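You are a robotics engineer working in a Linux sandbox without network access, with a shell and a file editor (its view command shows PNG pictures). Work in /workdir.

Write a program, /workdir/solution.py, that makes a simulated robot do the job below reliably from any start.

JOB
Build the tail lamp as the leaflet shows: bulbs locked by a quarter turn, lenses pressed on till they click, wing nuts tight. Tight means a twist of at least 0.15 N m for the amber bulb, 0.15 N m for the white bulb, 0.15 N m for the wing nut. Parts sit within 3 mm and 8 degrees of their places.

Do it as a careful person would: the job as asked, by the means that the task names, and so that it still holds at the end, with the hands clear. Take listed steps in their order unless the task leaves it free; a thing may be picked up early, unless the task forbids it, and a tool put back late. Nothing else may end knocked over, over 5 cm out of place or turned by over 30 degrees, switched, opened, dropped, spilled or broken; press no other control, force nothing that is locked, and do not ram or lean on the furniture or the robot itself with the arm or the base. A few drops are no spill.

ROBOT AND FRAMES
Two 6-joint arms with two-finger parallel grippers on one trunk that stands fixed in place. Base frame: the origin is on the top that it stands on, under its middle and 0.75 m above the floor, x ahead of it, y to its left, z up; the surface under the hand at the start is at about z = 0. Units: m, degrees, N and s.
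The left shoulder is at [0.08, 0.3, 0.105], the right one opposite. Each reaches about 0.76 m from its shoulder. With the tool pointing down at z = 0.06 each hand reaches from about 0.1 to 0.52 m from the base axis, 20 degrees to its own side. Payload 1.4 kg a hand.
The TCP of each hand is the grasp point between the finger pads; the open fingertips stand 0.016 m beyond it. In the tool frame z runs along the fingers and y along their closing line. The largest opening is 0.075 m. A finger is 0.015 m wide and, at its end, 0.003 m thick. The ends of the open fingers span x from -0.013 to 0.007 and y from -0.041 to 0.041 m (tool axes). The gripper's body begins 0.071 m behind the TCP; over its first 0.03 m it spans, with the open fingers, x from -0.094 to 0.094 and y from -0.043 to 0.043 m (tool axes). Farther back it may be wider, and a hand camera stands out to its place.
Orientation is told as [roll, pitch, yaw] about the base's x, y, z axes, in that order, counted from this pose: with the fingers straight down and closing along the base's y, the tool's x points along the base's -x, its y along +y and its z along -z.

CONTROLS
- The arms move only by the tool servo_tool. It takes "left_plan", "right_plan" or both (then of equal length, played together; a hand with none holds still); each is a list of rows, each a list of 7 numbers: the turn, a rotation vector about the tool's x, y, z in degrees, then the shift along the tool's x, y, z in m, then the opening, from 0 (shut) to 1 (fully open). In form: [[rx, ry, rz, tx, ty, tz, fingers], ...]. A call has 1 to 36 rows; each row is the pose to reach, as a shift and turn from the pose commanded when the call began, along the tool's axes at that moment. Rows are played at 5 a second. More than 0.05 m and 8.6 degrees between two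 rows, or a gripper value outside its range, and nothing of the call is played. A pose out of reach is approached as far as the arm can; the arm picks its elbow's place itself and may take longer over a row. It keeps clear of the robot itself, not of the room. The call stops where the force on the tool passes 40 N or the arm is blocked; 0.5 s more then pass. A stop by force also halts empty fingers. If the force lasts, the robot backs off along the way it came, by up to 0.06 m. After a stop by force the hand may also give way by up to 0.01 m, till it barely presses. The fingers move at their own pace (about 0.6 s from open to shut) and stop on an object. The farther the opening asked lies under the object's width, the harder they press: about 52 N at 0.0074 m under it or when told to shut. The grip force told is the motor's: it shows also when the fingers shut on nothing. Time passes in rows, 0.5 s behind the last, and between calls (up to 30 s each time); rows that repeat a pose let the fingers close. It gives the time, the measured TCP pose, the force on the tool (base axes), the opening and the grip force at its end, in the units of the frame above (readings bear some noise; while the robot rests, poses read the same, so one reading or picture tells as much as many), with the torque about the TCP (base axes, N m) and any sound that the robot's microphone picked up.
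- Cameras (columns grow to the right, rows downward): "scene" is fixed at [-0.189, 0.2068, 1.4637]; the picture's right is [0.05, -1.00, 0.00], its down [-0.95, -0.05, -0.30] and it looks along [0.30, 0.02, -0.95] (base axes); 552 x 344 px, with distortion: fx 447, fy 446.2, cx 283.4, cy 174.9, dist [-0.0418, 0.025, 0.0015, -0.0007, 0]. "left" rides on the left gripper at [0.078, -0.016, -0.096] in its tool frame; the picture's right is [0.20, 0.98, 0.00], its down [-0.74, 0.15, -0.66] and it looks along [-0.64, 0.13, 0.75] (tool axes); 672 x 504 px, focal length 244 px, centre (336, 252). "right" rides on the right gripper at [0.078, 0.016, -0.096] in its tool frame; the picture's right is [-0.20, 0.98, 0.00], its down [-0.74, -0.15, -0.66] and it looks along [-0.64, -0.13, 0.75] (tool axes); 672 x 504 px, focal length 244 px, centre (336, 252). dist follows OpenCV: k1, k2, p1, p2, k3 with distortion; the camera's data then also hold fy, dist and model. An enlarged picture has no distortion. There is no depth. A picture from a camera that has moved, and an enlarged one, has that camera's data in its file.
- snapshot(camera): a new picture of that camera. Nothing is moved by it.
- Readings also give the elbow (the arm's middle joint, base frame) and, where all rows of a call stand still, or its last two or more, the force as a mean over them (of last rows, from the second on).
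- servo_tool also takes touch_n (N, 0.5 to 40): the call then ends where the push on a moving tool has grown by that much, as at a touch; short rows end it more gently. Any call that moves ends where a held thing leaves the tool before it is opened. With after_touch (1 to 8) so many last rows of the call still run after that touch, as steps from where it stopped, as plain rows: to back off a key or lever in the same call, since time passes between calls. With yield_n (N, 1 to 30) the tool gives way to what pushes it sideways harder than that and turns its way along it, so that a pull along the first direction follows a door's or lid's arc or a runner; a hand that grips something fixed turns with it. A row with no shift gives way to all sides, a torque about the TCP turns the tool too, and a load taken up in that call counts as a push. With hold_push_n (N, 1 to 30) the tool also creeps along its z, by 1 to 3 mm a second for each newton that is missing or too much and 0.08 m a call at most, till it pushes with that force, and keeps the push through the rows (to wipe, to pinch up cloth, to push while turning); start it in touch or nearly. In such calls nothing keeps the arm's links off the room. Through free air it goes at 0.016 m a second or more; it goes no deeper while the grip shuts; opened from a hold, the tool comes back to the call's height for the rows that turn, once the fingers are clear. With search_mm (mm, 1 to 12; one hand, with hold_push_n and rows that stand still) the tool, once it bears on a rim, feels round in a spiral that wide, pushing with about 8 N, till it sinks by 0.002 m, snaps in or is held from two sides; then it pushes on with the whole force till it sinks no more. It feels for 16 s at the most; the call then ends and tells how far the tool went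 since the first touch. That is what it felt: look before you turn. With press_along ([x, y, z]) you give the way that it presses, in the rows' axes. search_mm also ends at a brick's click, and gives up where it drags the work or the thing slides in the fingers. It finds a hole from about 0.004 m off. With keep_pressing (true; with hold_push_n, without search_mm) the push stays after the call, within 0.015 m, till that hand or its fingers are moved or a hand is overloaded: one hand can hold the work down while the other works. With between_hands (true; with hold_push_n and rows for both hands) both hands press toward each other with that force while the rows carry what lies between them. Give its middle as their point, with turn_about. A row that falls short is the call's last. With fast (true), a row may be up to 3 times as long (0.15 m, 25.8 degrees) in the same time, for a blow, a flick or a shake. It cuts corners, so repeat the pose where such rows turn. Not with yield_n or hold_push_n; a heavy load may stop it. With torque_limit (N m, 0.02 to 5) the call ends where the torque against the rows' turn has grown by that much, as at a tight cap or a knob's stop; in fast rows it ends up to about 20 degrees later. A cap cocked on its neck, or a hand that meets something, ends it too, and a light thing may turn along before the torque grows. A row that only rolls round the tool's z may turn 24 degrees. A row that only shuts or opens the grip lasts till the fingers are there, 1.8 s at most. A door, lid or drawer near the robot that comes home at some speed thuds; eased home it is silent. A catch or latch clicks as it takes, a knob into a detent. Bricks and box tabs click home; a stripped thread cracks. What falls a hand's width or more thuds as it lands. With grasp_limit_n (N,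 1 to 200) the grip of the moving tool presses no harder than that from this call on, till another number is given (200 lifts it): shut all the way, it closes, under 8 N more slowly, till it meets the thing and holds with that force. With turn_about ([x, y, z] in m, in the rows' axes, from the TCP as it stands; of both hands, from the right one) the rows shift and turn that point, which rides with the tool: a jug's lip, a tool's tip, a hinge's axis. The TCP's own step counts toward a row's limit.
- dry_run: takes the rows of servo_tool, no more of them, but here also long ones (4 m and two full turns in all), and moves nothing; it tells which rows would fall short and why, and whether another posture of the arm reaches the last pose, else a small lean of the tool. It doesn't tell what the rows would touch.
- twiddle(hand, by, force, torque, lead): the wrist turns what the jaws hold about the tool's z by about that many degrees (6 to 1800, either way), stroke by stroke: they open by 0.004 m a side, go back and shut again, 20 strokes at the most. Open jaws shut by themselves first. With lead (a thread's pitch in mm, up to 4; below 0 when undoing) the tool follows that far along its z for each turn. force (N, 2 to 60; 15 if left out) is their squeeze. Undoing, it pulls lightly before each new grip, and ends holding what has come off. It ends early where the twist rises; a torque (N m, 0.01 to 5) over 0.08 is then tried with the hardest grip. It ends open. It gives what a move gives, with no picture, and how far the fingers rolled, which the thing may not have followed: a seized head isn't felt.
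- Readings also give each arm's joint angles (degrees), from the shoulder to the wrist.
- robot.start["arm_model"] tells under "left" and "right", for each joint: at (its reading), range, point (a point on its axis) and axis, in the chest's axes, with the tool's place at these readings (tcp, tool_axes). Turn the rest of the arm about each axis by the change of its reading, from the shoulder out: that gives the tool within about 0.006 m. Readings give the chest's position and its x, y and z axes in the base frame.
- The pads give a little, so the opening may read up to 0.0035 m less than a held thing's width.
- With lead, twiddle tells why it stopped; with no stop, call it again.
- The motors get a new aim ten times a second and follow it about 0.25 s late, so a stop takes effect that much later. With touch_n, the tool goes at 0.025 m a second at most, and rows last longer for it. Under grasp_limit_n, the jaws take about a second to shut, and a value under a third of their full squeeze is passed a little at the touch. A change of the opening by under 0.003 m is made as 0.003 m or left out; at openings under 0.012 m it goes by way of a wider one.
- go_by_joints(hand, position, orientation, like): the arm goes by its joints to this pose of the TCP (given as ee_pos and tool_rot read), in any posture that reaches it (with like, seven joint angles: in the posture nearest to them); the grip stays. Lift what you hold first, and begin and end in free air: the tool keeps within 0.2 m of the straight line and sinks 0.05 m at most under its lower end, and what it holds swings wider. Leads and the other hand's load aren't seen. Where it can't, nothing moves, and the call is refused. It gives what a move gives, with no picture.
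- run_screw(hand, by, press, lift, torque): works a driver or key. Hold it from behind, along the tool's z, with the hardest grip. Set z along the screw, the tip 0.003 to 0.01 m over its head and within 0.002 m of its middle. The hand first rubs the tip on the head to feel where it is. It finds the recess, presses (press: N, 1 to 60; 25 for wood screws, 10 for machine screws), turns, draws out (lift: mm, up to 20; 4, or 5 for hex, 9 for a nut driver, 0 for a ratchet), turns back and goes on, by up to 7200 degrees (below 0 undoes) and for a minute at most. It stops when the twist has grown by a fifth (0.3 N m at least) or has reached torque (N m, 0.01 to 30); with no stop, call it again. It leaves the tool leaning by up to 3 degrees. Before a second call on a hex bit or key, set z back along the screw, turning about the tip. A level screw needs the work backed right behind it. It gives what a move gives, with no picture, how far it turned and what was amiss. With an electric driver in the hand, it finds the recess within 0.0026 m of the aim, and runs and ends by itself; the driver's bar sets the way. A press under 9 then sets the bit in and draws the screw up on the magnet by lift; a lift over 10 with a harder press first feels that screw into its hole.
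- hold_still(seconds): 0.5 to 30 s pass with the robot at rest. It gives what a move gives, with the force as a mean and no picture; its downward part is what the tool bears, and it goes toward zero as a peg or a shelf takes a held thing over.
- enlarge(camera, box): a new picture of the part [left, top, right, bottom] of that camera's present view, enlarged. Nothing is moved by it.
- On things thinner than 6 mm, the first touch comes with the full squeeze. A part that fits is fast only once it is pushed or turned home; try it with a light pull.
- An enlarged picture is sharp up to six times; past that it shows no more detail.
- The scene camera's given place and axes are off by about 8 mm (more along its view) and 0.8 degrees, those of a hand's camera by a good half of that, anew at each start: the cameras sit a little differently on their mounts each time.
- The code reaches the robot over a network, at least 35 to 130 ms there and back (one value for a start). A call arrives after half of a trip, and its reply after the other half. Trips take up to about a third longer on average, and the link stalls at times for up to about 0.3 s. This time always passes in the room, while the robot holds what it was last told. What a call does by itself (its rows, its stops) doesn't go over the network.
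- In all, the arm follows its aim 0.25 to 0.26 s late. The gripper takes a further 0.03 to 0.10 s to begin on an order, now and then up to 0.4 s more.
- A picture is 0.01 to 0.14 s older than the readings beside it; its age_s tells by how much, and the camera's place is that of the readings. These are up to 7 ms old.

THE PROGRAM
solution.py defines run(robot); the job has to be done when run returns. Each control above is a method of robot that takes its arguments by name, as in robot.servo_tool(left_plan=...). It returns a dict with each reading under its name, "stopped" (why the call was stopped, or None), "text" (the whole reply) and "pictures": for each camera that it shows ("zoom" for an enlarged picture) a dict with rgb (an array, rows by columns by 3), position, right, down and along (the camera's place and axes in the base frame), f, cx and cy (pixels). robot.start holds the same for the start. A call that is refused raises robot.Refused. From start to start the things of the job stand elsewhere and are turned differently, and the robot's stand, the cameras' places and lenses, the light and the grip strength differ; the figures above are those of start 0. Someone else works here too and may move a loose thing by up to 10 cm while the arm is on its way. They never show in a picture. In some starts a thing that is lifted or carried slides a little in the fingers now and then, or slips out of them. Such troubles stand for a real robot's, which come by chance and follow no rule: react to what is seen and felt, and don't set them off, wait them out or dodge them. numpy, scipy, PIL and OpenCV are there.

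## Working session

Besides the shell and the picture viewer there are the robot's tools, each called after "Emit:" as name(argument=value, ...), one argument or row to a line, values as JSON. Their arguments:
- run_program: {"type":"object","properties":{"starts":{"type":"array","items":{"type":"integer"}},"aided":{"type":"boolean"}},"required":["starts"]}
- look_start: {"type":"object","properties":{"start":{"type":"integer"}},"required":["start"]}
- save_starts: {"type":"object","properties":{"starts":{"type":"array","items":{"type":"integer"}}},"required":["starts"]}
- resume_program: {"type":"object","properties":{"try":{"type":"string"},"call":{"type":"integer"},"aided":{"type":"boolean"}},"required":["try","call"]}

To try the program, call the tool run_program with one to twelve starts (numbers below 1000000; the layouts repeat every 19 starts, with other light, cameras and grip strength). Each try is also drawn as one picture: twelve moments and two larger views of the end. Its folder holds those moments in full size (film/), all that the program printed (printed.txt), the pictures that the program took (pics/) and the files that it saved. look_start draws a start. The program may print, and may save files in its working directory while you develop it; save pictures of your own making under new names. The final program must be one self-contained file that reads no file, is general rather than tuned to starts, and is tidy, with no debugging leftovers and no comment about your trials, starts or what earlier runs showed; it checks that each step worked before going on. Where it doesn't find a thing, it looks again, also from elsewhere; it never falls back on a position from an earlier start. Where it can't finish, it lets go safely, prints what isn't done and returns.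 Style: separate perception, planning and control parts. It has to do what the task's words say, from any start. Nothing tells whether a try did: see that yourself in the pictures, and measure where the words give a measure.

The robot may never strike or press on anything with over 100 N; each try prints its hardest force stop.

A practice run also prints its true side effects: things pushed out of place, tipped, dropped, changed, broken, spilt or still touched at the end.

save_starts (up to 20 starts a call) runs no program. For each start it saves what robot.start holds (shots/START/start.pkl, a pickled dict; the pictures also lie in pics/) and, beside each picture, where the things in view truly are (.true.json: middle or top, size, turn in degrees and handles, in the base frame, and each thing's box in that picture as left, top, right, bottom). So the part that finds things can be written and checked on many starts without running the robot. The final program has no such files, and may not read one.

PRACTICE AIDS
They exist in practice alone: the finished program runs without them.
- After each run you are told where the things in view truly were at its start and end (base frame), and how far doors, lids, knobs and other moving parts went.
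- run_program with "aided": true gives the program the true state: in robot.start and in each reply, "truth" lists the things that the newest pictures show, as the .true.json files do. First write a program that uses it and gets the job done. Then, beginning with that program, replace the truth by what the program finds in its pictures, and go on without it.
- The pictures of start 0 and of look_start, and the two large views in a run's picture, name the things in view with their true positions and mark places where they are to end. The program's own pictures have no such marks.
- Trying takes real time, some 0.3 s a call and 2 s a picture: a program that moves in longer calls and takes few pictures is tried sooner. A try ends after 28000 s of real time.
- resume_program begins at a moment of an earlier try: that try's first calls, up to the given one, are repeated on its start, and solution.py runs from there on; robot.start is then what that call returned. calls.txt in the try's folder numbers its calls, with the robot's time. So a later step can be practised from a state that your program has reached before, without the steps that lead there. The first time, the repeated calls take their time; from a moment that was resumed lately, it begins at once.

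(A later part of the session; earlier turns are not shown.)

Emit:
run_program(
  starts=[38,39,40,41,42,43,44,45,46,47,48,49],
)

```text
start 38: the program ran to its end; ended at 3162 s after 2092 calls; force stops 0; side effects: none; picture: runs/031_start38/film.png
truly, at the start (base frame, m): lens seal middle [0.455, 0.395, 0.014], turned -90.0 degrees; reflector middle [0.351, 0.49, 0.007], turned -100.0 degrees; reflector middle [0.21, 0.266, 0.007], turned 179.0 degrees; reflector middle [0.16, 0.436, 0.007], turned 134.0 degrees; wire guard middle [0.451, 0.079, 0.032], turned -80.0 degrees; amber bulb middle [0.094, 0.636, 0.011], turned 148.0 degrees; white bulb middle [0.311, 0.694, 0.011], turned 123.0 degrees; white bulb middle [0.43, 0.61, 0.011], turned 125.0 degrees; amber lens middle [0.164, 0.014, 0.026], turned 111.0 degrees; red lens middle [0.268, -0.103, 0.026], turned -57.0 degrees; wing nut middle [0.231, 0.211, 0.007], turned -154.0 degrees; slider block middle [0.42, -0.245, 0.009], turned -90.0 degrees; boot band middle [0.4, -0.345, 0.005], turned -90.0 degrees; slider block middle [0.36, -0.245, 0.009], turned -90.0 degrees; rubber boot middle [0.28, -0.35, 0.025], turned -90.0 degrees; tail lamp leaflet middle [0.61, 0.248, 0.133], turned -89.0 degrees
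truly, at the end (base frame, m): wire guard middle [0.33, 0.279, 0.064], turned -90.0 degrees; amber lens middle [0.33, 0.342, 0.061], turned -180.0 degrees; white lens middle [0.33, 0.218, 0.061], turned -90.0 degrees; wing nut middle [0.33, 0.406, 0.044], turned 24.0 degrees; rubber boot middle [0.28, -0.35, 0.025], turned -90.0 degrees; cross pin middle [0.281, -0.245, 0.015], turned -90.0 degrees; slider block middle [0.36, -0.245, 0.009], turned -90.0 degrees; boot band middle [0.4, -0.345, 0.005], turned -90.0 degrees; slider block middle [0.42, -0.245, 0.009], turned -90.0 degrees; striped drive cup middle [0.37, -0.695, 0.04], turned -90.0 degrees; tail lamp leaflet middle [0.61, 0.248, 0.133], turned -89.0 degrees; drive shaft leaflet middle [0.619, -0.52, 0.133], turned -90.0 degrees
STOPPED no wing nut was found 1

start 39: the program ran to its end; ended at 988 s after 656 calls; force stops 0; side effects: none; picture: runs/031_start39/film.png
truly, at the start (base frame, m): lens seal middle [0.455, 0.095, 0.014], turned -90.0 degrees; reflector middle [0.107, -0.056, 0.007], turned -63.0 degrees; reflector middle [0.322, 0.381, 0.007], turned -118.0 degrees; reflector middle [0.207, 0.032, 0.007], turned 110.0 degrees; wire guard middle [0.421, -0.21, 0.032], turned -101.0 degrees; white bulb middle [0.221, 0.199, 0.011], turned -161.0 degrees; white bulb middle [0.494, 0.259, 0.011], turned 89.0 degrees; amber lens middle [0.162, -0.299, 0.026], turned 66.0 degrees; red lens middle [0.433, -0.43, 0.026], turned 43.0 degrees; white lens middle [0.314, -0.313, 0.026], turned 123.0 degrees; wing nut middle [0.219, -0.086, 0.007], turned -176.0 degrees; wing nut middle [0.067, -0.141, 0.007], turned -7.0 degrees; slider block middle [0.42, -0.545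, 0.009], turned -90.0 degrees; slider block middle [0.36, -0.545, 0.009], turned -90.0 degrees; tail lamp leaflet middle [0.599, -0.089, 0.133], turned -90.0 degrees; boot band middle [0.4, -0.645, 0.005], turned -90.0 degrees
truly, at the end (base frame, m): lens seal middle [0.329, -0.02, 0.034], turned -90.0 degrees; reflector middle [0.33, -0.02, 0.039], turned -123.0 degrees; reflector middle [0.33, -0.082, 0.039], turned -177.0 degrees; reflector middle [0.33, 0.042, 0.039], turned 125.0 degrees; wire guard middle [0.421, -0.21, 0.032], turned -101.0 degrees; amber bulb middle [0.33, 0.042, 0.057], turned 135.0 degrees; white bulb middle [0.33, -0.02, 0.057], turned 28.0 degrees; white bulb middle [0.33, -0.082, 0.057], turned 120.0 degrees; amber lens middle [0.153, -0.057, 0.026], turned 43.0 degrees; red lens middle [0.433, -0.43, 0.026], turned 43.0 degrees; white lens middle [0.314, -0.313, 0.026], turned 123.0 degrees; wing nut middle [0.219, -0.086, 0.007], turned -176.0 degrees; wing nut middle [0.067, -0.141, 0.007], turned -7.0 degrees; cross pin middle [0.281, -0.545, 0.015], turned -90.0 degrees; slider block middle [0.36, -0.545, 0.009], turned -90.0 degrees; slider block middle [0.42, -0.545, 0.009], turned -90.0 degrees
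STOPPED the arm is far from where it should be 6

start 40: the program ran to its end; ended at 544 s after 333 calls; force stops 1, the hardest at 51 N; side effects: none; picture: runs/031_start40/film.png
truly, at the start (base frame, m): lens seal middle [0.455, 0.095, 0.014], turned -90.0 degrees; reflector middle [0.472, 0.294, 0.007], turned -152.0 degrees; reflector middle [0.219, 0.032, 0.007], turned -160.0 degrees; reflector middle [0.382, 0.165, 0.007], turned 124.0 degrees; wire guard middle [0.344, -0.043, 0.032], turned 176.0 degrees; amber bulb middle [0.174, 0.108, 0.011], turned -84.0 degrees; white bulb middle [0.336, 0.311, 0.011], turned 62.0 degrees; white bulb middle [0.295, 0.225, 0.011], turned 157.0 degrees; amber lens middle [0.177, -0.285, 0.026], turned 30.0 degrees; red lens middle [0.414, -0.324, 0.026], turned 3.0 degrees; white lens middle [0.301, -0.213, 0.026], turned 164.0 degrees; wing nut middle [0.203, -0.115, 0.007], turned -90.0 degrees; wing nut middle [0.153, -0.144, 0.007], turned 166.0 degrees; slider block middle [0.42, -0.545, 0.009], turned -90.0 degrees; slider block middle [0.36, -0.545, 0.009], turned -90.0 degrees; tail lamp leaflet middle [0.61, -0.009, 0.133], turned -88.0 degrees
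truly, at the end (base frame, m): lens seal middle [0.329, -0.02, 0.034], turned -90.0 degrees; reflector middle [0.33, -0.02, 0.039], turned 163.0 degrees; reflector middle [0.33, 0.042, 0.039], turned -145.0 degrees; reflector middle [0.33, -0.082, 0.039], turned 139.0 degrees; wire guard middle [0.289, -0.423, 0.032], turned 60.0 degrees; amber bulb middle [0.174, 0.108, 0.011], turned -84.0 degrees; white bulb middle [0.336, 0.311, 0.011], turned 62.0 degrees; white bulb middle [0.295, 0.225, 0.011], turned 157.0 degrees; amber lens middle [0.177, -0.285, 0.026], turned 30.0 degrees; red lens middle [0.414, -0.324, 0.026], turned 3.0 degrees; white lens middle [0.301, -0.213, 0.026], turned 164.0 degrees; cross pin middle [0.281, -0.545, 0.015], turned -90.0 degrees; slider block middle [0.36, -0.545, 0.009], turned -90.0 degrees; slider block middle [0.42, -0.545, 0.009], turned -90.0 degrees; tail lamp leaflet middle [0.61, -0.009, 0.133], turned -88.0 degrees; rubber boot middle [0.28, -0.65, 0.025], turned -90.0 degrees
STOPPED stopped in row 7 (left hand): the force on the tool passed its limit at 51 N (the readings are from after the stop); the commanded pose is now the measured one 9

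start 41: the program ran to its end; ended at 1516 s after 996 calls; force stops 0; side effects: none; picture: runs/031_start41/film.png
truly, at the start (base frame, m): lens seal middle [0.455, 0.195, 0.014], turned -90.0 degrees; reflector middle [0.219, 0.283, 0.007], turned -137.0 degrees; reflector middle [0.386, 0.279, 0.007], turned 99.0 degrees; reflector middle [0.129, 0.121, 0.007], turned 43.0 degrees; wire guard middle [0.451, -0.15, 0.032], turned -106.0 degrees; amber bulb middle [0.252, 0.2, 0.011], turned -54.0 degrees; white bulb middle [0.387, 0.466, 0.011], turned 152.0 degrees; white bulb middle [0.549, 0.4, 0.011], turned 8.0 degrees; amber lens middle [0.144, -0.147, 0.026], turned 53.0 degrees; red lens middle [0.304, -0.352, 0.026], turned -9.0 degrees; white lens middle [0.255, -0.115, 0.026], turned -152.0 degrees; wing nut middle [0.209, 0.096, 0.007], turned 154.0 degrees; wing nut middle [0.126, -0.029, 0.007], turned 169.0 degrees; slider block middle [0.42, -0.445, 0.009], turned -90.0 degrees; slider block middle [0.36, -0.445, 0.009], turned -90.0 degrees; cross pin middle [0.281, -0.445, 0.015], turned -90.0 degrees
truly, at the end (base frame, m): lens seal middle [0.33, 0.08, 0.034], turned -90.0 degrees; wire guard middle [0.33, 0.079, 0.064], turned 90.0 degrees; amber lens middle [0.33, 0.142, 0.061], turned 90.0 degrees; red lens middle [0.33, 0.08, 0.061], turned 90.0 degrees; white lens middle [0.33, 0.018, 0.061], turned -90.0 degrees; wing nut middle [0.33, -0.046, 0.05], turned 175.0 degrees; wing nut middle [0.33, 0.206, 0.044], turned -146.0 degrees; cross pin middle [0.281, -0.445, 0.015], turned -90.0 degrees; slider block middle [0.36, -0.445, 0.009], turned -90.0 degrees; rubber boot middle [0.28, -0.55, 0.025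], turned -90.0 degrees; slider block middle [0.42, -0.445, 0.009], turned -90.0 degrees; boot band middle [0.4, -0.545, 0.005], turned -90.0 degrees
BUILT

start 42: the program ran to its end; ended at 1323 s after 902 calls; force stops 0; side effects: none; picture: runs/031_start42/film.png
truly, at the start (base frame, m): lens seal middle [0.455, 0.195, 0.014], turned -90.0 degrees; reflector middle [0.376, 0.28, 0.007], turned 146.0 degrees; reflector middle [0.111, 0.023, 0.007], turned 127.0 degrees; reflector middle [0.169, 0.102, 0.007], turned 70.0 degrees; wire guard middle [0.445, -0.063, 0.032], turned -96.0 degrees; amber bulb middle [0.193, 0.227, 0.011], turned 152.0 degrees; white bulb middle [0.33, 0.375, 0.027], turned -90.0 degrees; white bulb middle [0.441, 0.396, 0.011], turned 93.0 degrees; amber lens middle [0.231, -0.156, 0.026], turned 92.0 degrees; red lens middle [0.44, -0.288, 0.026], turned -5.0 degrees; white lens middle [0.342, -0.177, 0.026], turned -115.0 degrees; wing nut middle [0.226, -0.054, 0.007], turned -28.0 degrees; wing nut middle [0.153, -0.153, 0.007], turned -46.0 degrees; slider block middle [0.42, -0.445, 0.009], turned -90.0 degrees; slider block middle [0.36, -0.445, 0.009], turned -90.0 degrees; cross pin middle [0.281, -0.445, 0.015], turned -90.0 degrees
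truly, at the end (base frame, m): lens seal middle [0.329, 0.081, 0.034], turned -90.0 degrees; wire guard middle [0.331, 0.079, 0.064], turned 90.0 degrees; amber lens middle [0.33, 0.142, 0.061], turned -180.0 degrees; red lens middle [0.33, 0.08, 0.061], turned 90.0 degrees; white lens middle [0.33, 0.018, 0.061], turned -90.0 degrees; wing nut middle [0.33, -0.046, 0.05], turned 95.0 degrees; cross pin middle [0.281, -0.445, 0.015], turned -90.0 degrees; slider block middle [0.36, -0.445, 0.009], turned -90.0 degrees; rubber boot middle [0.28, -0.55, 0.025], turned -90.0 degrees; slider block middle [0.42, -0.445, 0.009], turned -90.0 degrees; boot band middle [0.4, -0.545, 0.005], turned -90.0 degrees
BUILT

start 43: the program did not end by itself; ended at 69 s after 60 calls; force stops 0; side effects: none; picture: runs/031_start43/film.png
truly, at the start (base frame, m): lens seal middle [0.454, 0.209, 0.014], turned -91.0 degrees; reflector middle [0.165, 0.123, 0.007], turned 87.0 degrees; reflector middle [0.321, 0.507, 0.007], turned 5.0 degrees; reflector middle [0.242, 0.158, 0.007], turned 99.0 degrees; wire guard middle [0.499, -0.256, 0.032], turned -96.0 degrees; white bulb middle [0.331, 0.327, 0.011], turned -69.0 degrees; white bulb middle [0.412, 0.445, 0.011], turned -20.0 degrees; amber lens middle [0.106, -0.08, 0.026], turned 150.0 degrees; red lens middle [0.267, -0.345, 0.026], turned -17.0 degrees; white lens middle [0.335, -0.126, 0.026], turned -98.0 degrees; wing nut middle [0.238, 0.017, 0.007], turned 139.0 degrees; wing nut middle [0.184, 0.039, 0.007], turned -133.0 degrees; slider block middle [0.42, -0.445, 0.009], turned -90.0 degrees; slider block middle [0.36, -0.445, 0.009], turned -90.0 degrees; cross pin middle [0.281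, -0.445, 0.015], turned -90.0 degrees; tail lamp leaflet middle [0.606, 0.178, 0.133], turned -92.0 degrees
truly, at the end (base frame, m): lens seal middle [0.454, 0.209, 0.014], turned -91.0 degrees; reflector middle [0.165, 0.123, 0.007], turned 87.0 degrees; reflector middle [0.321, 0.507, 0.007], turned 5.0 degrees; reflector middle [0.242, 0.158, 0.007], turned 99.0 degrees; wire guard middle [0.499, -0.256, 0.032], turned -96.0 degrees; amber bulb middle [0.201, 0.439, 0.011], turned 83.0 degrees; white bulb middle [0.331, 0.327, 0.011], turned -69.0 degrees; white bulb middle [0.412, 0.445, 0.011], turned -20.0 degrees; amber lens middle [0.106, -0.08, 0.026], turned 150.0 degrees; red lens middle [0.267, -0.345, 0.026], turned -17.0 degrees; white lens middle [0.335, -0.126, 0.026], turned -98.0 degrees; wing nut middle [0.238, 0.017, 0.007], turned 139.0 degrees; wing nut middle [0.184, 0.039, 0.007], turned -133.0 degrees; cross pin middle [0.281, -0.445, 0.015], turned -90.0 degrees; rubber boot middle [0.28, -0.55, 0.025], turned -90.0 degrees; slider block middle [0.36, -0.445, 0.009], turned -90.0 degrees

start 44: the program ran to its end; ended at 2279 s after 1492 calls; force stops 0; side effects: none; picture: runs/031_start44/film.png
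truly, at the start (base frame, m): lens seal middle [0.279, 0.154, 0.014], turned -44.0 degrees; reflector middle [0.171, -0.069, 0.007], turned 170.0 degrees; reflector middle [0.437, 0.021, 0.007], turned 30.0 degrees; wire guard middle [0.457, -0.113, 0.032], turned 133.0 degrees; amber bulb middle [0.136, -0.013, 0.011], turned -55.0 degrees; white bulb middle [0.081, 0.046, 0.011], turned -99.0 degrees; white bulb middle [0.218, 0.122, 0.011], turned 6.0 degrees; amber lens middle [0.414, -0.343, 0.026], turned 131.0 degrees; red lens middle [0.653, -0.192, 0.026], turned 149.0 degrees; white lens middle [0.445, -0.23, 0.026], turned -165.0 degrees; wing nut middle [0.219, -0.154, 0.007], turned -22.0 degrees; wing nut middle [0.291, -0.182, 0.007], turned -167.0 degrees; tail lamp leaflet middle [0.488, 0.177, 0.133], turned -45.0 degrees; cross pin middle [0.619, -0.434, 0.015], turned -45.0 degrees; slider block middle [0.675, -0.378, 0.009], turned -45.0 degrees; slider block middle [0.718, -0.336, 0.009], turned -45.0 degrees
truly, at the end (base frame, m): lens seal middle [0.283, -0.028, 0.034], turned 135.0 degrees; reflector middle [0.283, -0.028, 0.039], turned 30.0 degrees; wire guard middle [0.283, -0.029, 0.064], turned 135.0 degrees; white bulb middle [0.327, -0.072, 0.057], turned 150.0 degrees; amber lens middle [0.239, 0.016, 0.061], turned -135.0 degrees; red lens middle [0.283, -0.028, 0.061], turned 135.0 degrees; white lens middle [0.327, -0.072, 0.061], turned 135.0 degrees; wing nut middle [0.194, 0.061, 0.044], turned 33.0 degrees; wing nut middle [0.117, -0.024, 0.007], turned -15.0 degrees; tail lamp leaflet middle [0.488, 0.177, 0.133], turned -45.0 degrees; cross pin middle [0.619, -0.434, 0.015], turned -45.0 degrees
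STOPPED the wing nut was moved about to no avail 1

start 45: the program ran to its end; ended at 653 s after 385 calls; force stops 0; side effects: none; picture: runs/031_start45/film.png
truly, at the start (base frame, m): lens seal middle [0.455, 0.195, 0.014], turned -90.0 degrees; reflector middle [0.116, 0.034, 0.007], turned 160.0 degrees; reflector middle [0.447, 0.422, 0.007], turned 177.0 degrees; reflector middle [0.231, 0.116, 0.007], turned -135.0 degrees; wire guard middle [0.445, -0.126, 0.032], turned -96.0 degrees; amber bulb middle [0.182, 0.231, 0.011], turned 108.0 degrees; white bulb middle [0.189, 0.436, 0.011], turned -171.0 degrees; white bulb middle [0.329, 0.272, 0.011], turned -81.0 degrees; amber lens middle [0.075, -0.112, 0.026], turned 111.0 degrees; red lens middle [0.339, -0.215, 0.026], turned -20.0 degrees; white lens middle [0.193, -0.099, 0.026], turned -58.0 degrees; wing nut middle [0.198, 0.045, 0.007], turned 175.0 degrees; wing nut middle [0.178, -0.028, 0.007], turned 22.0 degrees; slider block middle [0.42, -0.445, 0.009], turned -90.0 degrees; slider block middle [0.36, -0.445, 0.009], turned -90.0 degrees; cross pin middle [0.281, -0.445, 0.015], turned -90.0 degrees
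truly, at the end (base frame, m): lens seal middle [0.329, 0.081, 0.034], turned -90.0 degrees; reflector middle [0.33, 0.08, 0.039], turned 175.0 degrees; reflector middle [0.33, 0.018, 0.039], turned 118.0 degrees; reflector middle [0.33, 0.142, 0.039], turned -134.0 degrees; wire guard middle [0.445, -0.126, 0.032], turned -96.0 degrees; amber bulb middle [0.276, 0.267, 0.011], turned -147.0 degrees; white bulb middle [0.189, 0.436, 0.011], turned -171.0 degrees; white bulb middle [0.426, 0.279, 0.011], turned -35.0 degrees; amber lens middle [0.075, -0.112, 0.026], turned 111.0 degrees; red lens middle [0.339, -0.215, 0.026], turned -20.0 degrees; white lens middle [0.193, -0.099, 0.026], turned -58.0 degrees; wing nut middle [0.198, 0.045, 0.007], turned 175.0 degrees; wing nut middle [0.178, -0.028, 0.007], turned 22.0 degrees; cross pin middle [0.281, -0.445, 0.015], turned -90.0 degrees; slider block middle [0.36, -0.445, 0.009], turned -90.0 degrees; rubber boot middle [0.28, -0.55, 0.025], turned -90.0 degrees
STOPPED the fingers did not close well on the amber bulb 9

start 46: the program ran to its end; ended at 544 s after 311 calls; force stops 0; side effects: none; picture: runs/031_start46/film.png
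truly, at the start (base frame, m): lens seal middle [0.455, 0.095, 0.014], turned -90.0 degrees; reflector middle [0.436, 0.363, 0.007], turned 153.0 degrees; reflector middle [0.214, 0.102, 0.007], turned -19.0 degrees; reflector middle [0.216, -0.015, 0.007], turned 85.0 degrees; wire guard middle [0.43, -0.166, 0.032], turned -86.0 degrees; amber bulb middle [0.125, 0.237, 0.011], turned 166.0 degrees; white bulb middle [0.288, 0.33, 0.011], turned 77.0 degrees; white bulb middle [0.37, 0.239, 0.011], turned 92.0 degrees; amber lens middle [0.213, -0.44, 0.026], turned 136.0 degrees; red lens middle [0.407, -0.361, 0.026], turned -158.0 degrees; white lens middle [0.319, -0.26, 0.026], turned -32.0 degrees; wing nut middle [0.157, -0.087, 0.007], turned -161.0 degrees; wing nut middle [0.238, -0.072, 0.007], turned 19.0 degrees; slider block middle [0.42, -0.545, 0.009], turned -90.0 degrees; slider block middle [0.36, -0.545, 0.009], turned -90.0 degrees; cross pin middle [0.281, -0.545, 0.015], turned -90.0 degrees
truly, at the end (base frame, m): lens seal middle [0.329, -0.02, 0.034], turned -90.0 degrees; reflector middle [0.33, -0.082, 0.039], turned 93.0 degrees; reflector middle [0.33, 0.042, 0.039], turned -4.0 degrees; reflector middle [0.33, -0.02, 0.039], turned 70.0 degrees; wire guard middle [0.43, -0.166, 0.032], turned -86.0 degrees; amber bulb middle [0.123, 0.242, 0.011], turned 164.0 degrees; white bulb middle [0.288, 0.33, 0.011], turned 77.0 degrees; white bulb middle [0.37, 0.239, 0.011], turned 92.0 degrees; amber lens middle [0.213, -0.44, 0.026], turned 136.0 degrees; red lens middle [0.407, -0.361, 0.026], turned -158.0 degrees; white lens middle [0.319, -0.26, 0.026], turned -32.0 degrees; wing nut middle [0.238, -0.072, 0.007], turned 19.0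 degrees; cross pin middle [0.281, -0.545, 0.015], turned -90.0 degrees; slider block middle [0.36, -0.545, 0.009], turned -90.0 degrees; slider block middle [0.42, -0.545, 0.009], turned -90.0 degrees; rubber boot middle [0.28, -0.65, 0.025], turned -90.0 degrees
STOPPED the fingers did not close well on the amber bulb 9

start 47: the program ran to its end; ended at 1002 s after 674 calls; force stops 0; side effects: none; picture: runs/031_start47/film.png
truly, at the start (base frame, m): lens seal middle [0.455, 0.395, 0.014], turned -90.0 degrees; reflector middle [0.399, 0.69, 0.007], turned 41.0 degrees; reflector middle [0.376, 0.495, 0.007], turned -3.0 degrees; reflector middle [0.217, 0.545, 0.007], turned 52.0 degrees; wire guard middle [0.423, 0.004, 0.032], turned 86.0 degrees; white bulb middle [0.28, 0.656, 0.011], turned 135.0 degrees; white bulb middle [0.417, 0.558, 0.011], turned 177.0 degrees; amber lens middle [0.066, 0.157, 0.026], turned -98.0 degrees; red lens middle [0.306, -0.107, 0.026], turned -66.0 degrees; white lens middle [0.216, 0.152, 0.026], turned -3.0 degrees; wing nut middle [0.163, 0.248, 0.007], turned 84.0 degrees; wing nut middle [0.223, 0.058, 0.007], turned -34.0 degrees; slider block middle [0.42, -0.245, 0.009], turned -90.0 degrees; boot band middle [0.4, -0.345, 0.005], turned -90.0 degrees; slider block middle [0.36, -0.245, 0.009], turned -90.0 degrees; rubber boot middle [0.28, -0.35, 0.025], turned -90.0 degrees
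truly, at the end (base frame, m): lens seal middle [0.329, 0.28, 0.034], turned -90.0 degrees; reflector middle [0.33, 0.218, 0.039], turned -49.0 degrees; reflector middle [0.33, 0.28, 0.039], turned -33.0 degrees; reflector middle [0.33, 0.342, 0.039], turned 38.0 degrees; wire guard middle [0.423, 0.004, 0.032], turned 86.0 degrees; amber bulb middle [0.33, 0.342, 0.057], turned 90.0 degrees; white bulb middle [0.33, 0.28, 0.057], turned 74.0 degrees; white bulb middle [0.33, 0.218, 0.057], turned 46.0 degrees; amber lens middle [0.046, 0.089, 0.026], turned -114.0 degrees; red lens middle [0.306, -0.107, 0.026], turned -66.0 degrees; white lens middle [0.216, 0.152, 0.026], turned -3.0 degrees; wing nut middle [0.163, 0.248, 0.007], turned 84.0 degrees; wing nut middle [0.223, 0.058, 0.007], turned -34.0 degrees; rubber boot middle [0.28, -0.35, 0.025], turned -90.0 degrees; cross pin middle [0.281, -0.245, 0.015], turned -90.0 degrees; slider block middle [0.36, -0.245, 0.009], turned -90.0 degrees
STOPPED no free way was found 6

start 48: the program ran to its end; ended at 894 s after 592 calls; force stops 0; side effects: none; picture: runs/031_start48/film.png
truly, at the start (base frame, m): lens seal middle [0.455, -0.005, 0.014], turned -90.0 degrees; reflector middle [0.11, -0.025, 0.007], turned 73.0 degrees; reflector middle [0.462, 0.148, 0.007], turned 5.0 degrees; reflector middle [0.205, 0.067, 0.007], turned -129.0 degrees; wire guard middle [0.457, -0.313, 0.032], turned 99.0 degrees; amber bulb middle [0.348, 0.321, 0.011], turned 102.0 degrees; white bulb middle [0.334, 0.073, 0.011], turned -90.0 degrees; white bulb middle [0.413, 0.21, 0.011], turned -93.0 degrees; red lens middle [0.324, -0.44, 0.026], turned -126.0 degrees; white lens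 middle [0.357, -0.344, 0.026], turned -74.0 degrees; wing nut middle [0.231, -0.058, 0.007], turned 161.0 degrees; wing nut middle [0.144, -0.194, 0.007], turned 100.0 degrees; tail lamp leaflet middle [0.613, -0.058, 0.133], turned -89.0 degrees; slider block middle [0.42, -0.645, 0.009], turned -90.0 degrees
truly, at the end (base frame, m): lens seal middle [0.329, -0.121, 0.034], turned -90.0 degrees; reflector middle [0.33, -0.058, 0.039], turned 42.0 degrees; reflector middle [0.33, -0.182, 0.039], turned -85.0 degrees; reflector middle [0.33, -0.12, 0.039], turned -159.0 degrees; wire guard middle [0.457, -0.313, 0.032], turned 99.0 degrees; amber bulb middle [0.33, -0.058, 0.057], turned 120.0 degrees; white bulb middle [0.33, -0.12, 0.057], turned 104.0 degrees; white bulb middle [0.33, -0.182, 0.057], turned 137.0 degrees; amber lens middle [0.13, -0.421, 0.026], turned -135.0 degrees; red lens middle [0.324, -0.44, 0.026], turned -126.0 degrees; white lens middle [0.357, -0.344, 0.026], turned -74.0 degrees; wing nut middle [0.231, -0.058, 0.007], turned 161.0 degrees; wing nut middle [0.144, -0.194, 0.007], turned 100.0 degrees; cross pin middle [0.281, -0.645, 0.015], turned -90.0 degrees; rubber boot middle [0.28, -0.75, 0.025], turned -90.0 degrees; pressure plate middle [0.265, 0.745, 0.01], turned -90.0 degrees
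STOPPED the fingers did not close well on the amber lens 6

start 49: the program ran to its end; ended at 2451 s after 1540 calls; force stops 0; side effects: none; picture: runs/031_start49/film.png
truly, at the start (base frame, m): lens seal middle [0.455, 0.195, 0.014], turned -90.0 degrees; reflector middle [0.326, 0.26, 0.007], turned 97.0 degrees; reflector middle [0.229, 0.433, 0.007], turned 13.0 degrees; reflector middle [0.187, 0.14, 0.007], turned 63.0 degrees; wire guard middle [0.531, -0.208, 0.032], turned 168.0 degrees; amber bulb middle [0.138, 0.261, 0.011], turned 140.0 degrees; white bulb middle [0.307, 0.337, 0.011], turned -162.0 degrees; white bulb middle [0.36, 0.32, 0.011], turned -103.0 degrees; amber lens middle [0.22, -0.274, 0.026], turned -137.0 degrees; red lens middle [0.454, -0.337, 0.026], turned 20.0 degrees; wing nut middle [0.201, 0.002, 0.007], turned -16.0 degrees; wing nut middle [0.218, -0.055, 0.007], turned -157.0 degrees; slider block middle [0.42, -0.445, 0.009], turned -90.0 degrees; slider block middle [0.36, -0.445, 0.009], turned -90.0 degrees; cross pin middle [0.281, -0.445, 0.015], turned -90.0 degrees; boot band middle [0.4, -0.545, 0.005], turned -90.0 degrees
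truly, at the end (base frame, m): wire guard middle [0.33, 0.079, 0.064], turned -90.0 degrees; amber lens middle [0.33, 0.142, 0.061], turned 90.0 degrees; red lens middle [0.33, 0.08, 0.061], turned 90.0 degrees; white lens middle [0.33, 0.018, 0.061], turned 0.0 degrees; wing nut middle [0.33, -0.046, 0.049], turned -4.0 degrees; cross pin middle [0.281, -0.445, 0.015], turned -90.0 degrees; slider block middle [0.36, -0.445, 0.009], turned -90.0 degrees; rubber boot middle [0.28, -0.55, 0.025], turned -90.0 degrees; slider block middle [0.42, -0.445, 0.009], turned -90.0 degrees; boot band middle [0.4, -0.545, 0.005], turned -90.0 degrees
STOPPED no wing nut was found 1
```

```bash
cd /workdir; cat src/f_calibration.py src/g_eyes.py src/k_paths.py
```

```text
# ======================================================================================
# Perception: where the arms, their cameras and the housing truly are
# ======================================================================================

def weight_torques(q):
    """Rough torques of the arm's own weight on its joints."""
    T, points, axes = chain(q)
    masses = [(points[1:3].mean(0), 1.3, 2), (points[2:4].mean(0), 0.9, 3), (points[4], 0.85, 4),
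              (apply(T, (-0.04, 0, -0.09)), 0.7, 6)]
    return sum((np.cross(at - points, -9.81 * mass * EZ) * axes).sum(1) * (np.arange(6) < carried_by)
               for at, mass, carried_by in masses)


class Calibration:
    """Estimates the errors of both arms and the robot's place in the housing's frame.

    An arm has 20 unknowns: joint offsets, sag per N m, the tilt of its foot and a step of its camera mount.
    The last three unknowns are the x, y and yaw of the robot's base.
    """

    OFFSET, SAG, TILT, CAMERA = slice(0, 6), slice(6, 12), slice(12, 14), slice(14, 20)
    USUAL = np.r_[np.zeros(6), np.array([0, 0.03, 0.01, 0.42, 0.4, 0]) * DEG, 0, -0.9 * DEG, np.zeros(6)]
    SPREAD = np.r_[np.array([1.5, 1.2, 1.2, 1.8, 2.2, 3.0]) * DEG, np.array([0.01, 0.04, 0.05, 0.15, 0.2, 0.01]) * DEG,
                   0.3 * DEG, 0.6 * DEG, [0.4 * DEG] * 3, [4.5 * MM] * 3]
    PLAY = np.array([0.35, 0.05, 0.03, 0.05, 0.12, 0.11])
    SCATTER = np.r_[[0.15 * DEG] * 3, [0.7 * MM] * 3]

    def __init__(self, feet):
        self.feet = feet
        self.prior = np.r_[self.USUAL, self.USUAL, np.zeros(3)]
        self.spread = np.r_[self.SPREAD, self.SPREAD, 0.015, 0.015, 3 * DEG]
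        self.x = self.prior.copy()
        self.covariance = np.diag(self.spread ** 2)
        self.sightings, self.fingertips = [], {}

    @staticmethod
    def span(side):
        return slice(20 * SIDES.index(side), 20 * SIDES.index(side) + 20)

    def of(self, side, part):
        return self.x[self.span(side)][part]

    @property
    def base(self):
        return flat(*self.x[40:])

    def start_from(self, base):
        self.sightings = []
        self.prior[40:] = *base[:2, 3], yaw_of(base)
        self.x = self.prior.copy()
        self.solve()

    def foot(self, side):
        return self.base @ pose(self.feet[side], rot(np.r_[self.of(side, self.TILT), 0]))

    def fixed_blocks(self):
        """The robot's trunk and the feet of its arms."""
        return ([piece.placed(self.base) for piece in ROBOT_BLOCKS]
                + [piece.placed(self.foot(side)) for side in SIDES for piece in FOOT_BLOCKS])

    def mount(self, side):
        return nudged(MOUNT[side], self.of(side, self.CAMERA))

    def joint_error(self, side, q):
        return self.of(side, self.OFFSET) + self.of(side, self.SAG) * weight_torques(q)

    def true_joints(self, side, reading, aim):
        return reading + self.joint_error(side, reading) - self.PLAY * np.clip(aim - reading, -1.2 * DEG, 1.2 * DEG)

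    def camera(self, side, reading, aim):
        """The camera's pose and its steps per unknown."""
        q, foot, mount = self.true_joints(side, reading, aim), self.foot(side), self.mount(side)
        tool = foot @ chain(q)[0]
        camera = tool @ mount
        joints = np.kron(np.eye(2), foot[:3, :3]) @ jacobian(q, mount[:3, 3])
        level = self.base[:3, :2].T
        tilts = np.c_[level, np.cross(level, camera[:3, 3] - foot[:3, 3])].T
        J = np.zeros((6, len(self.x)))
        J[:, self.span(side)] = np.c_[joints, joints * weight_torques(reading), tilts, np.kron(np.eye(2), tool[:3, :3])]
        J[3, 40] = J[4, 41] = 1
        J[:, 42] = np.r_[EZ, np.cross(EZ, camera[:3, 3] - self.base[:3, 3])]
        return camera, J

    def doubt(self, side, reading, aim):
        """The steps by which the camera may be off."""
        J = self.camera(side, reading, aim)[1]
        return np.linalg.cholesky(J @ self.covariance @ J.T + np.diag(2 * self.SCATTER) ** 2)

    def add_sighting(self, side, reading, aim, camera, information):
        """Takes in a camera pose that was measured against the housing."""
        covariance = np.linalg.inv(information + np.eye(6)) + np.diag(self.SCATTER ** 2)
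        self.sightings.append((side, reading, aim, camera, np.linalg.inv(covariance)))
        self.solve()

    def add_fingertips(self, side, mount, information):
        """Takes in a camera mount that was measured against the fingers."""
        floor = np.diag(np.r_[[0.3 * DEG] * 3, [0.3 * MM] * 3] ** 2)
        self.fingertips[side] = mount, np.linalg.inv(np.linalg.inv(information + np.eye(6)) + floor)
        self.solve()

    def residuals(self):
        for side, reading, aim, seen, weight in self.sightings:
            camera, J = self.camera(side, reading, aim)
            yield difference(seen, camera), J, weight
        for side, (mount, weight) in self.fingertips.items():
            J = np.zeros((6, len(self.x)))
            J[:, self.span(side)][:, self.CAMERA] = np.eye(6)
            yield difference(mount, self.mount(side)), J, weight

    def solve(self):
        for robust in (False, True, True) if len(self.sightings) < 20 else (True,):
            A, b = np.diag(self.spread ** -2.0), (self.prior - self.x) / self.spread ** 2
            for error, J, weight in self.residuals():
                weight = weight / (1 + robust * error @ weight @ error / 25)
                A += J.T @ weight @ J
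                b += J.T @ weight @ error
            self.covariance = np.linalg.inv(A)
            self.x += self.covariance @ b


# ======================================================================================
# Perception: measuring with the hand cameras
# ======================================================================================

class Eyes:
    """Takes pictures and measures the housing and the parts in them."""

    SIZE, FOCAL = np.array([672, 504]), 244.0
    GOOD = 0.45

    def __init__(self, robot, bench, calibration):
        self.robot, self.bench, self.calibration = robot, bench, calibration

    def view(self, arm, around=None, reach=0.06):
        """A picture; with a point to look at, an enlarged one of what lies within reach of it."""
        mount = self.calibration.mount(arm.side)
        camera = arm.tool @ mount
        local = None if around is None else apply(inv(camera), around)
        if local is None or local[2] < reach:
            picture = self.robot.snapshot(camera=arm.side)["pictures"][arm.side]
        else:
            half = np.clip(reach / local[2] * self.FOCAL * 4 / 3, 57, self.SIZE[0] / 2) * np.array([1, 0.75])
            centre = np.clip(local[:2] / local[2] * self.FOCAL + self.SIZE / 2, half, self.SIZE - half)
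            box = np.round(np.r_[centre - half, centre + half]).astype(int).tolist()
            picture = self.robot.enlarge(camera=arm.side, box=box)["pictures"]["zoom"]
        return View(picture, camera, [(inv(mount) @ T, solids) for T, solids in gripper_scene(arm.width)])

    def scene(self, arm, *without):
        if arm.load:
            arm.load.part.pose = arm.tool @ arm.load.pose
        return self.bench.scene(*without)

    def measure_fingertips(self, arm):
        """Finds the camera's mount from the outline of the open fingers."""
        view = self.view(arm, apply(arm.tool, EZ * 0.004), 0.045)
        view.gripper = []
        tool = arm.tool
        fingers = [Solid(apply(T, solid.points), "finger", solid.traced)
                   for T, solids in gripper_scene(arm.width) for solid in solids]
        fit = fit_outline([view], tool, fingers, self.scene(arm), freedom(0.3 * DEG, 4 * MM), view.pose[:3, 3])
        if fit.score > self.GOOD:
            turn = np.kron(np.eye(2), tool[:3, :3])
            self.calibration.add_fingertips(arm.side, inv(fit.pose) @ view.pose, turn.T @ fit.information @ turn)
        return fit

    def correct(self, arm, view, camera, information):
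        """Takes in a measured camera pose: the calibration learns from it and the rest is corrected."""
        view.pose = camera
        self.calibration.add_sighting(arm.side, arm.reading, arm.aim, camera, information)
        arm.correction = camera @ inv(self.calibration.camera(arm.side, arm.reading, arm.aim)[0])

    def anchor(self, arm, view, least=GOOD):
        """Measures the camera against the housing."""
        housing, steps = self.bench.housing, 1.3 * self.calibration.doubt(arm.side, arm.reading, arm.aim)
        fit = fit_outline([view], housing.pose, HOUSING, self.scene(arm, housing), steps, view.pose[:3, 3])
        if fit.score > least and fit.count * fit.score > 50:
            self.correct(arm, view, inv(fit.pose) @ view.pose, fit.information)
            return fit
        return None

    def fit_part(self, arm, view, part, T, steps, **options):
        return fit_outline([view], T, part.kind.looks(T), self.scene(arm, part), steps, apply(T, part.kind.middle),
                           **options)

    def measure(self, arm, part, shift, turn):
        """Measures a part at rest near where it is thought to be; its height and tilt tell about the camera."""
        view, middle = self.view(arm, part.middle, max(0.04, 1.1 * part.kind.reach + 3 * shift)), part.middle
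        to_part = lever(middle - view.pose[:3, 3])
        doubt = 1.3 * norm(to_part @ self.calibration.doubt(arm.side, arm.reading, arm.aim))
        spins = bool(part.kind.folds or tilt_of(part.pose) > 30 * DEG)
        fit = self.fit_part(arm, view, part, part.pose, freedom((*doubt[:2], turn * spins), (shift, shift, doubt[5])))
        if fit.score > self.GOOD:
            level, known = [2, 3, 4], fit.information
            part.pose = nudged(pose(middle), fit.step * np.isin(range(6), level)) @ pose(-middle) @ part.pose
            known = known - known[:, level] @ np.linalg.solve(known[level][:, level] + np.eye(3), known[level])
            self.correct(arm, view, part.pose @ inv(fit.pose) @ view.pose, to_part.T @ known @ to_part / 2)
        return fit

    def measure_load(self, arm):
        """Measures how the part sits in the fingers: first near where it was gripped, then as if it had slid."""
        load, tool, kind = arm.load, arm.tool, arm.load.part.kind
        view = self.view(arm, apply(tool @ load.pose, kind.middle), max(0.04, 1.2 * kind.reach))
        fits = [self.fit_part(arm, view, load.part, tool @ load.gripped, np.c_[
            freedom((square, turn, square), (shift, 0.3 * MM, shift), tool[:3, :3]), np.r_[0, 0, 0, EZ * slide]])
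            for square, turn, shift, slide in (((0.4 + (not kind.folds)) * DEG, 0.7 * DEG, 0.6 * MM, 0.1 * MM),
                                               ((0.4 + (not kind.folds)) * DEG, 4 * DEG, 1.5 * MM, 3 * MM))]
        slid = int(fits[1].score > max(fits[0].score + 0.15, self.GOOD))
        if fits[slid].score > self.GOOD:
            load.pose = inv(tool) @ fits[slid].pose
        if slid:
            load.gripped = load.pose
        return fits[slid]

    def measure_heading(self, arm, part):
        """Measures how a part on its stud is turned; gives by how much that differs from what was thought."""
        view = self.view(arm, part.middle, 0.04)
        fit = self.fit_part(arm, view, part, part.pose, freedom((0, 0, 9 * DEG), (0.7 * MM, 0.7 * MM, MM)))
        turn = fit.step[2] * (fit.score > self.GOOD)
        part.pose = part.pose @ flat(0, 0, turn)
        return turn

    def inspect(self, arm, part):
        """How far a part in the housing is from where it is thought to be, as a step; None if it is not seen there."""
        self.anchor(arm, self.view(arm, np.array((0, 0.6 * part.middle[1], FLOOR)), 0.13))
        view = self.view(arm, part.middle, max(0.04, 1.2 * part.kind.reach))
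        turn = 1.5 * MM / part.kind.reach
        fit = self.fit_part(arm, view, part, part.pose, freedom((turn, turn, turn * bool(part.kind.folds)), 1.5 * MM))
        return difference(fit.pose, part.pose) if fit.score > self.GOOD else None


# ======================================================================================
# Planning: keeping clear
# ======================================================================================

def perch(swing, radius, height, lean=0.0, roll=0.0):
    """Joint angles for the wrist standing over a place in the arm's own plane."""
    q = solve_chain(pose((radius, 0, height), tool_axes(0, lean)))
    q[0], q[5] = swing, roll
    return q


class Space:
    """The room that one arm has, with its present opening and load, among a list of blocks."""

    TRAVEL_GAP = 0.014

    def __init__(self, arm, blocks, width, load=None):
        self.arm, self.foot, self.blocks = arm, arm.foot, blocks
        self.balls = gripper_balls(width) if load is None else np.vstack([gripper_balls(width), load])
        self.offset = arm.calibration.of(arm.side, Calibration.OFFSET)
        self.centres = np.array([piece.pose[:3, 3] for piece in blocks])
        self.extents = np.array([np.abs(piece.pose[:3, :3]) @ piece.half for piece in blocks])

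    def room(self, q):
        """How far the joints are from their ends and the elbow from being straight."""
        return np.minimum(joint_room(q - self.offset), np.nan_to_num(q[..., 2] - 22 * DEG, nan=-1))

    def gaps(self, q, enough=0.04):
        """The least distance to anything for each row of joint angles, up to what is enough."""
        T, points, axes = chain(q)
        hand = self.balls[:, :3] @ T[:, :3, :3].transpose(0, 2, 1) + T[:, None, :3, 3]
        shares = np.array([0, 0.25, 0.5, 0.75, 1.0])[:, None]
        links = np.concatenate([points[:, 2:3] + shares * (points[:, 3:4] - points[:, 2:3]), points[:, 4:5],
                                points[:, 4:5] + 0.045 * axes[:, 4:5]], 1)
        centres = apply(self.foot, np.concatenate([hand, links], 1))
        radii = np.r_[self.balls[:, 3], [0.045] * 7]
        upper = (points[:, 2] - points[:, 1])[:, None]
        along = np.clip(((hand - points[:, 1:2]) * upper).sum(-1) / UPPER_ARM[2] ** 2, 0, 1)
        own = norm(hand - points[:, 1:2] - along[..., None] * upper) - self.balls[:, 3] - 0.042
        gap = np.minimum(np.minimum((centres[..., 2] - radii).min(1), own.min(1)), enough)
        low, high = (centres - radii[:, None]).min(1), (centres + radii[:, None]).max(1)
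        for piece, centre, extent in zip(self.blocks, self.centres, self.extents):
            near = np.flatnonzero(np.maximum(low - centre - extent, centre - extent - high).max(1) < gap)
            if len(near):
                gap[near] = np.minimum(gap[near], (piece.distance(centres[near]) - radii).min(1))
        return gap

    def passable(self, a, b, ends):
        """Whether the straight joint move is free; near an end of the journey less room is asked."""
        count = int(np.abs((b - a) * (0.55, 0.5, 0.4, 0.3, 0.22, 0.15)).sum() / 0.012) + 2
        q = np.linspace(a, b, count)
        asked = np.full(count, self.TRAVEL_GAP)
        for end, gap in ends:
            asked = np.minimum(asked, gap - 1.5 * MM + 0.03 * np.abs(q - end).max(1))
        return (self.gaps(q, self.TRAVEL_GAP + MM) >= asked).all()

    def path(self, start, goal):
        """Joint angles to pass on a free way, by a lazy search over perches; None if there is none."""
        ends = list(zip((start, goal), self.gaps(np.array([start, goal]))))
        if self.passable(start, goal, ends):
            return [goal]
        random = np.random.default_rng(1)
        nodes = [solve_chain(shifted(chain(q)[0], EZ * rise)) for q in (start, goal) for rise in (0.02, 0.05, 0.08)]
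        for _ in range(90):
            between = start + (goal - start) * np.clip(random.uniform(-0.3, 1.3), 0, 1)
            lean = max(0, random.uniform(-0.6, 0.9))
            nodes.append(perch(between[0] + random.normal(0, 0.15), random.uniform(0.15, 0.4) + 0.1 * lean,
                               random.uniform(0.13, 0.18) + 0.14 * lean, lean, between[5] * random.choice([1, 1, 0])))
        nodes = np.array(nodes)
        nodes = nodes[self.room(nodes) > 2 * DEG]
        nodes = np.vstack([start, goal, nodes[self.gaps(nodes) > self.TRAVEL_GAP]])
        cost = norm((nodes[:, None] - nodes) * (1, 1, 1, 0.6, 0.5, 0.4)) + 0.1
        queue, came_from, checks = [(0.0, 0.0, 0, 0)], {}, 0
        while queue and checks < 500:
            _, spent, node, before = heapq.heappop(queue)
            if node in came_from:
                continue
            checks += 1
            if node and not self.passable(nodes[before], nodes[node], ends):
                continue
            came_from[node] = before
            if node == 1:
                way = [1]
                while came_from[way[-1]]:
                    way.append(came_from[way[-1]])
                return list(nodes[way[::-1]])
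            for other in range(1, len(nodes)):
                if other not in came_from:
                    total = spent + cost[node, other]
                    heapq.heappush(queue, (total + 1.5 * cost[other, 1], total, other, node))
        return None
```

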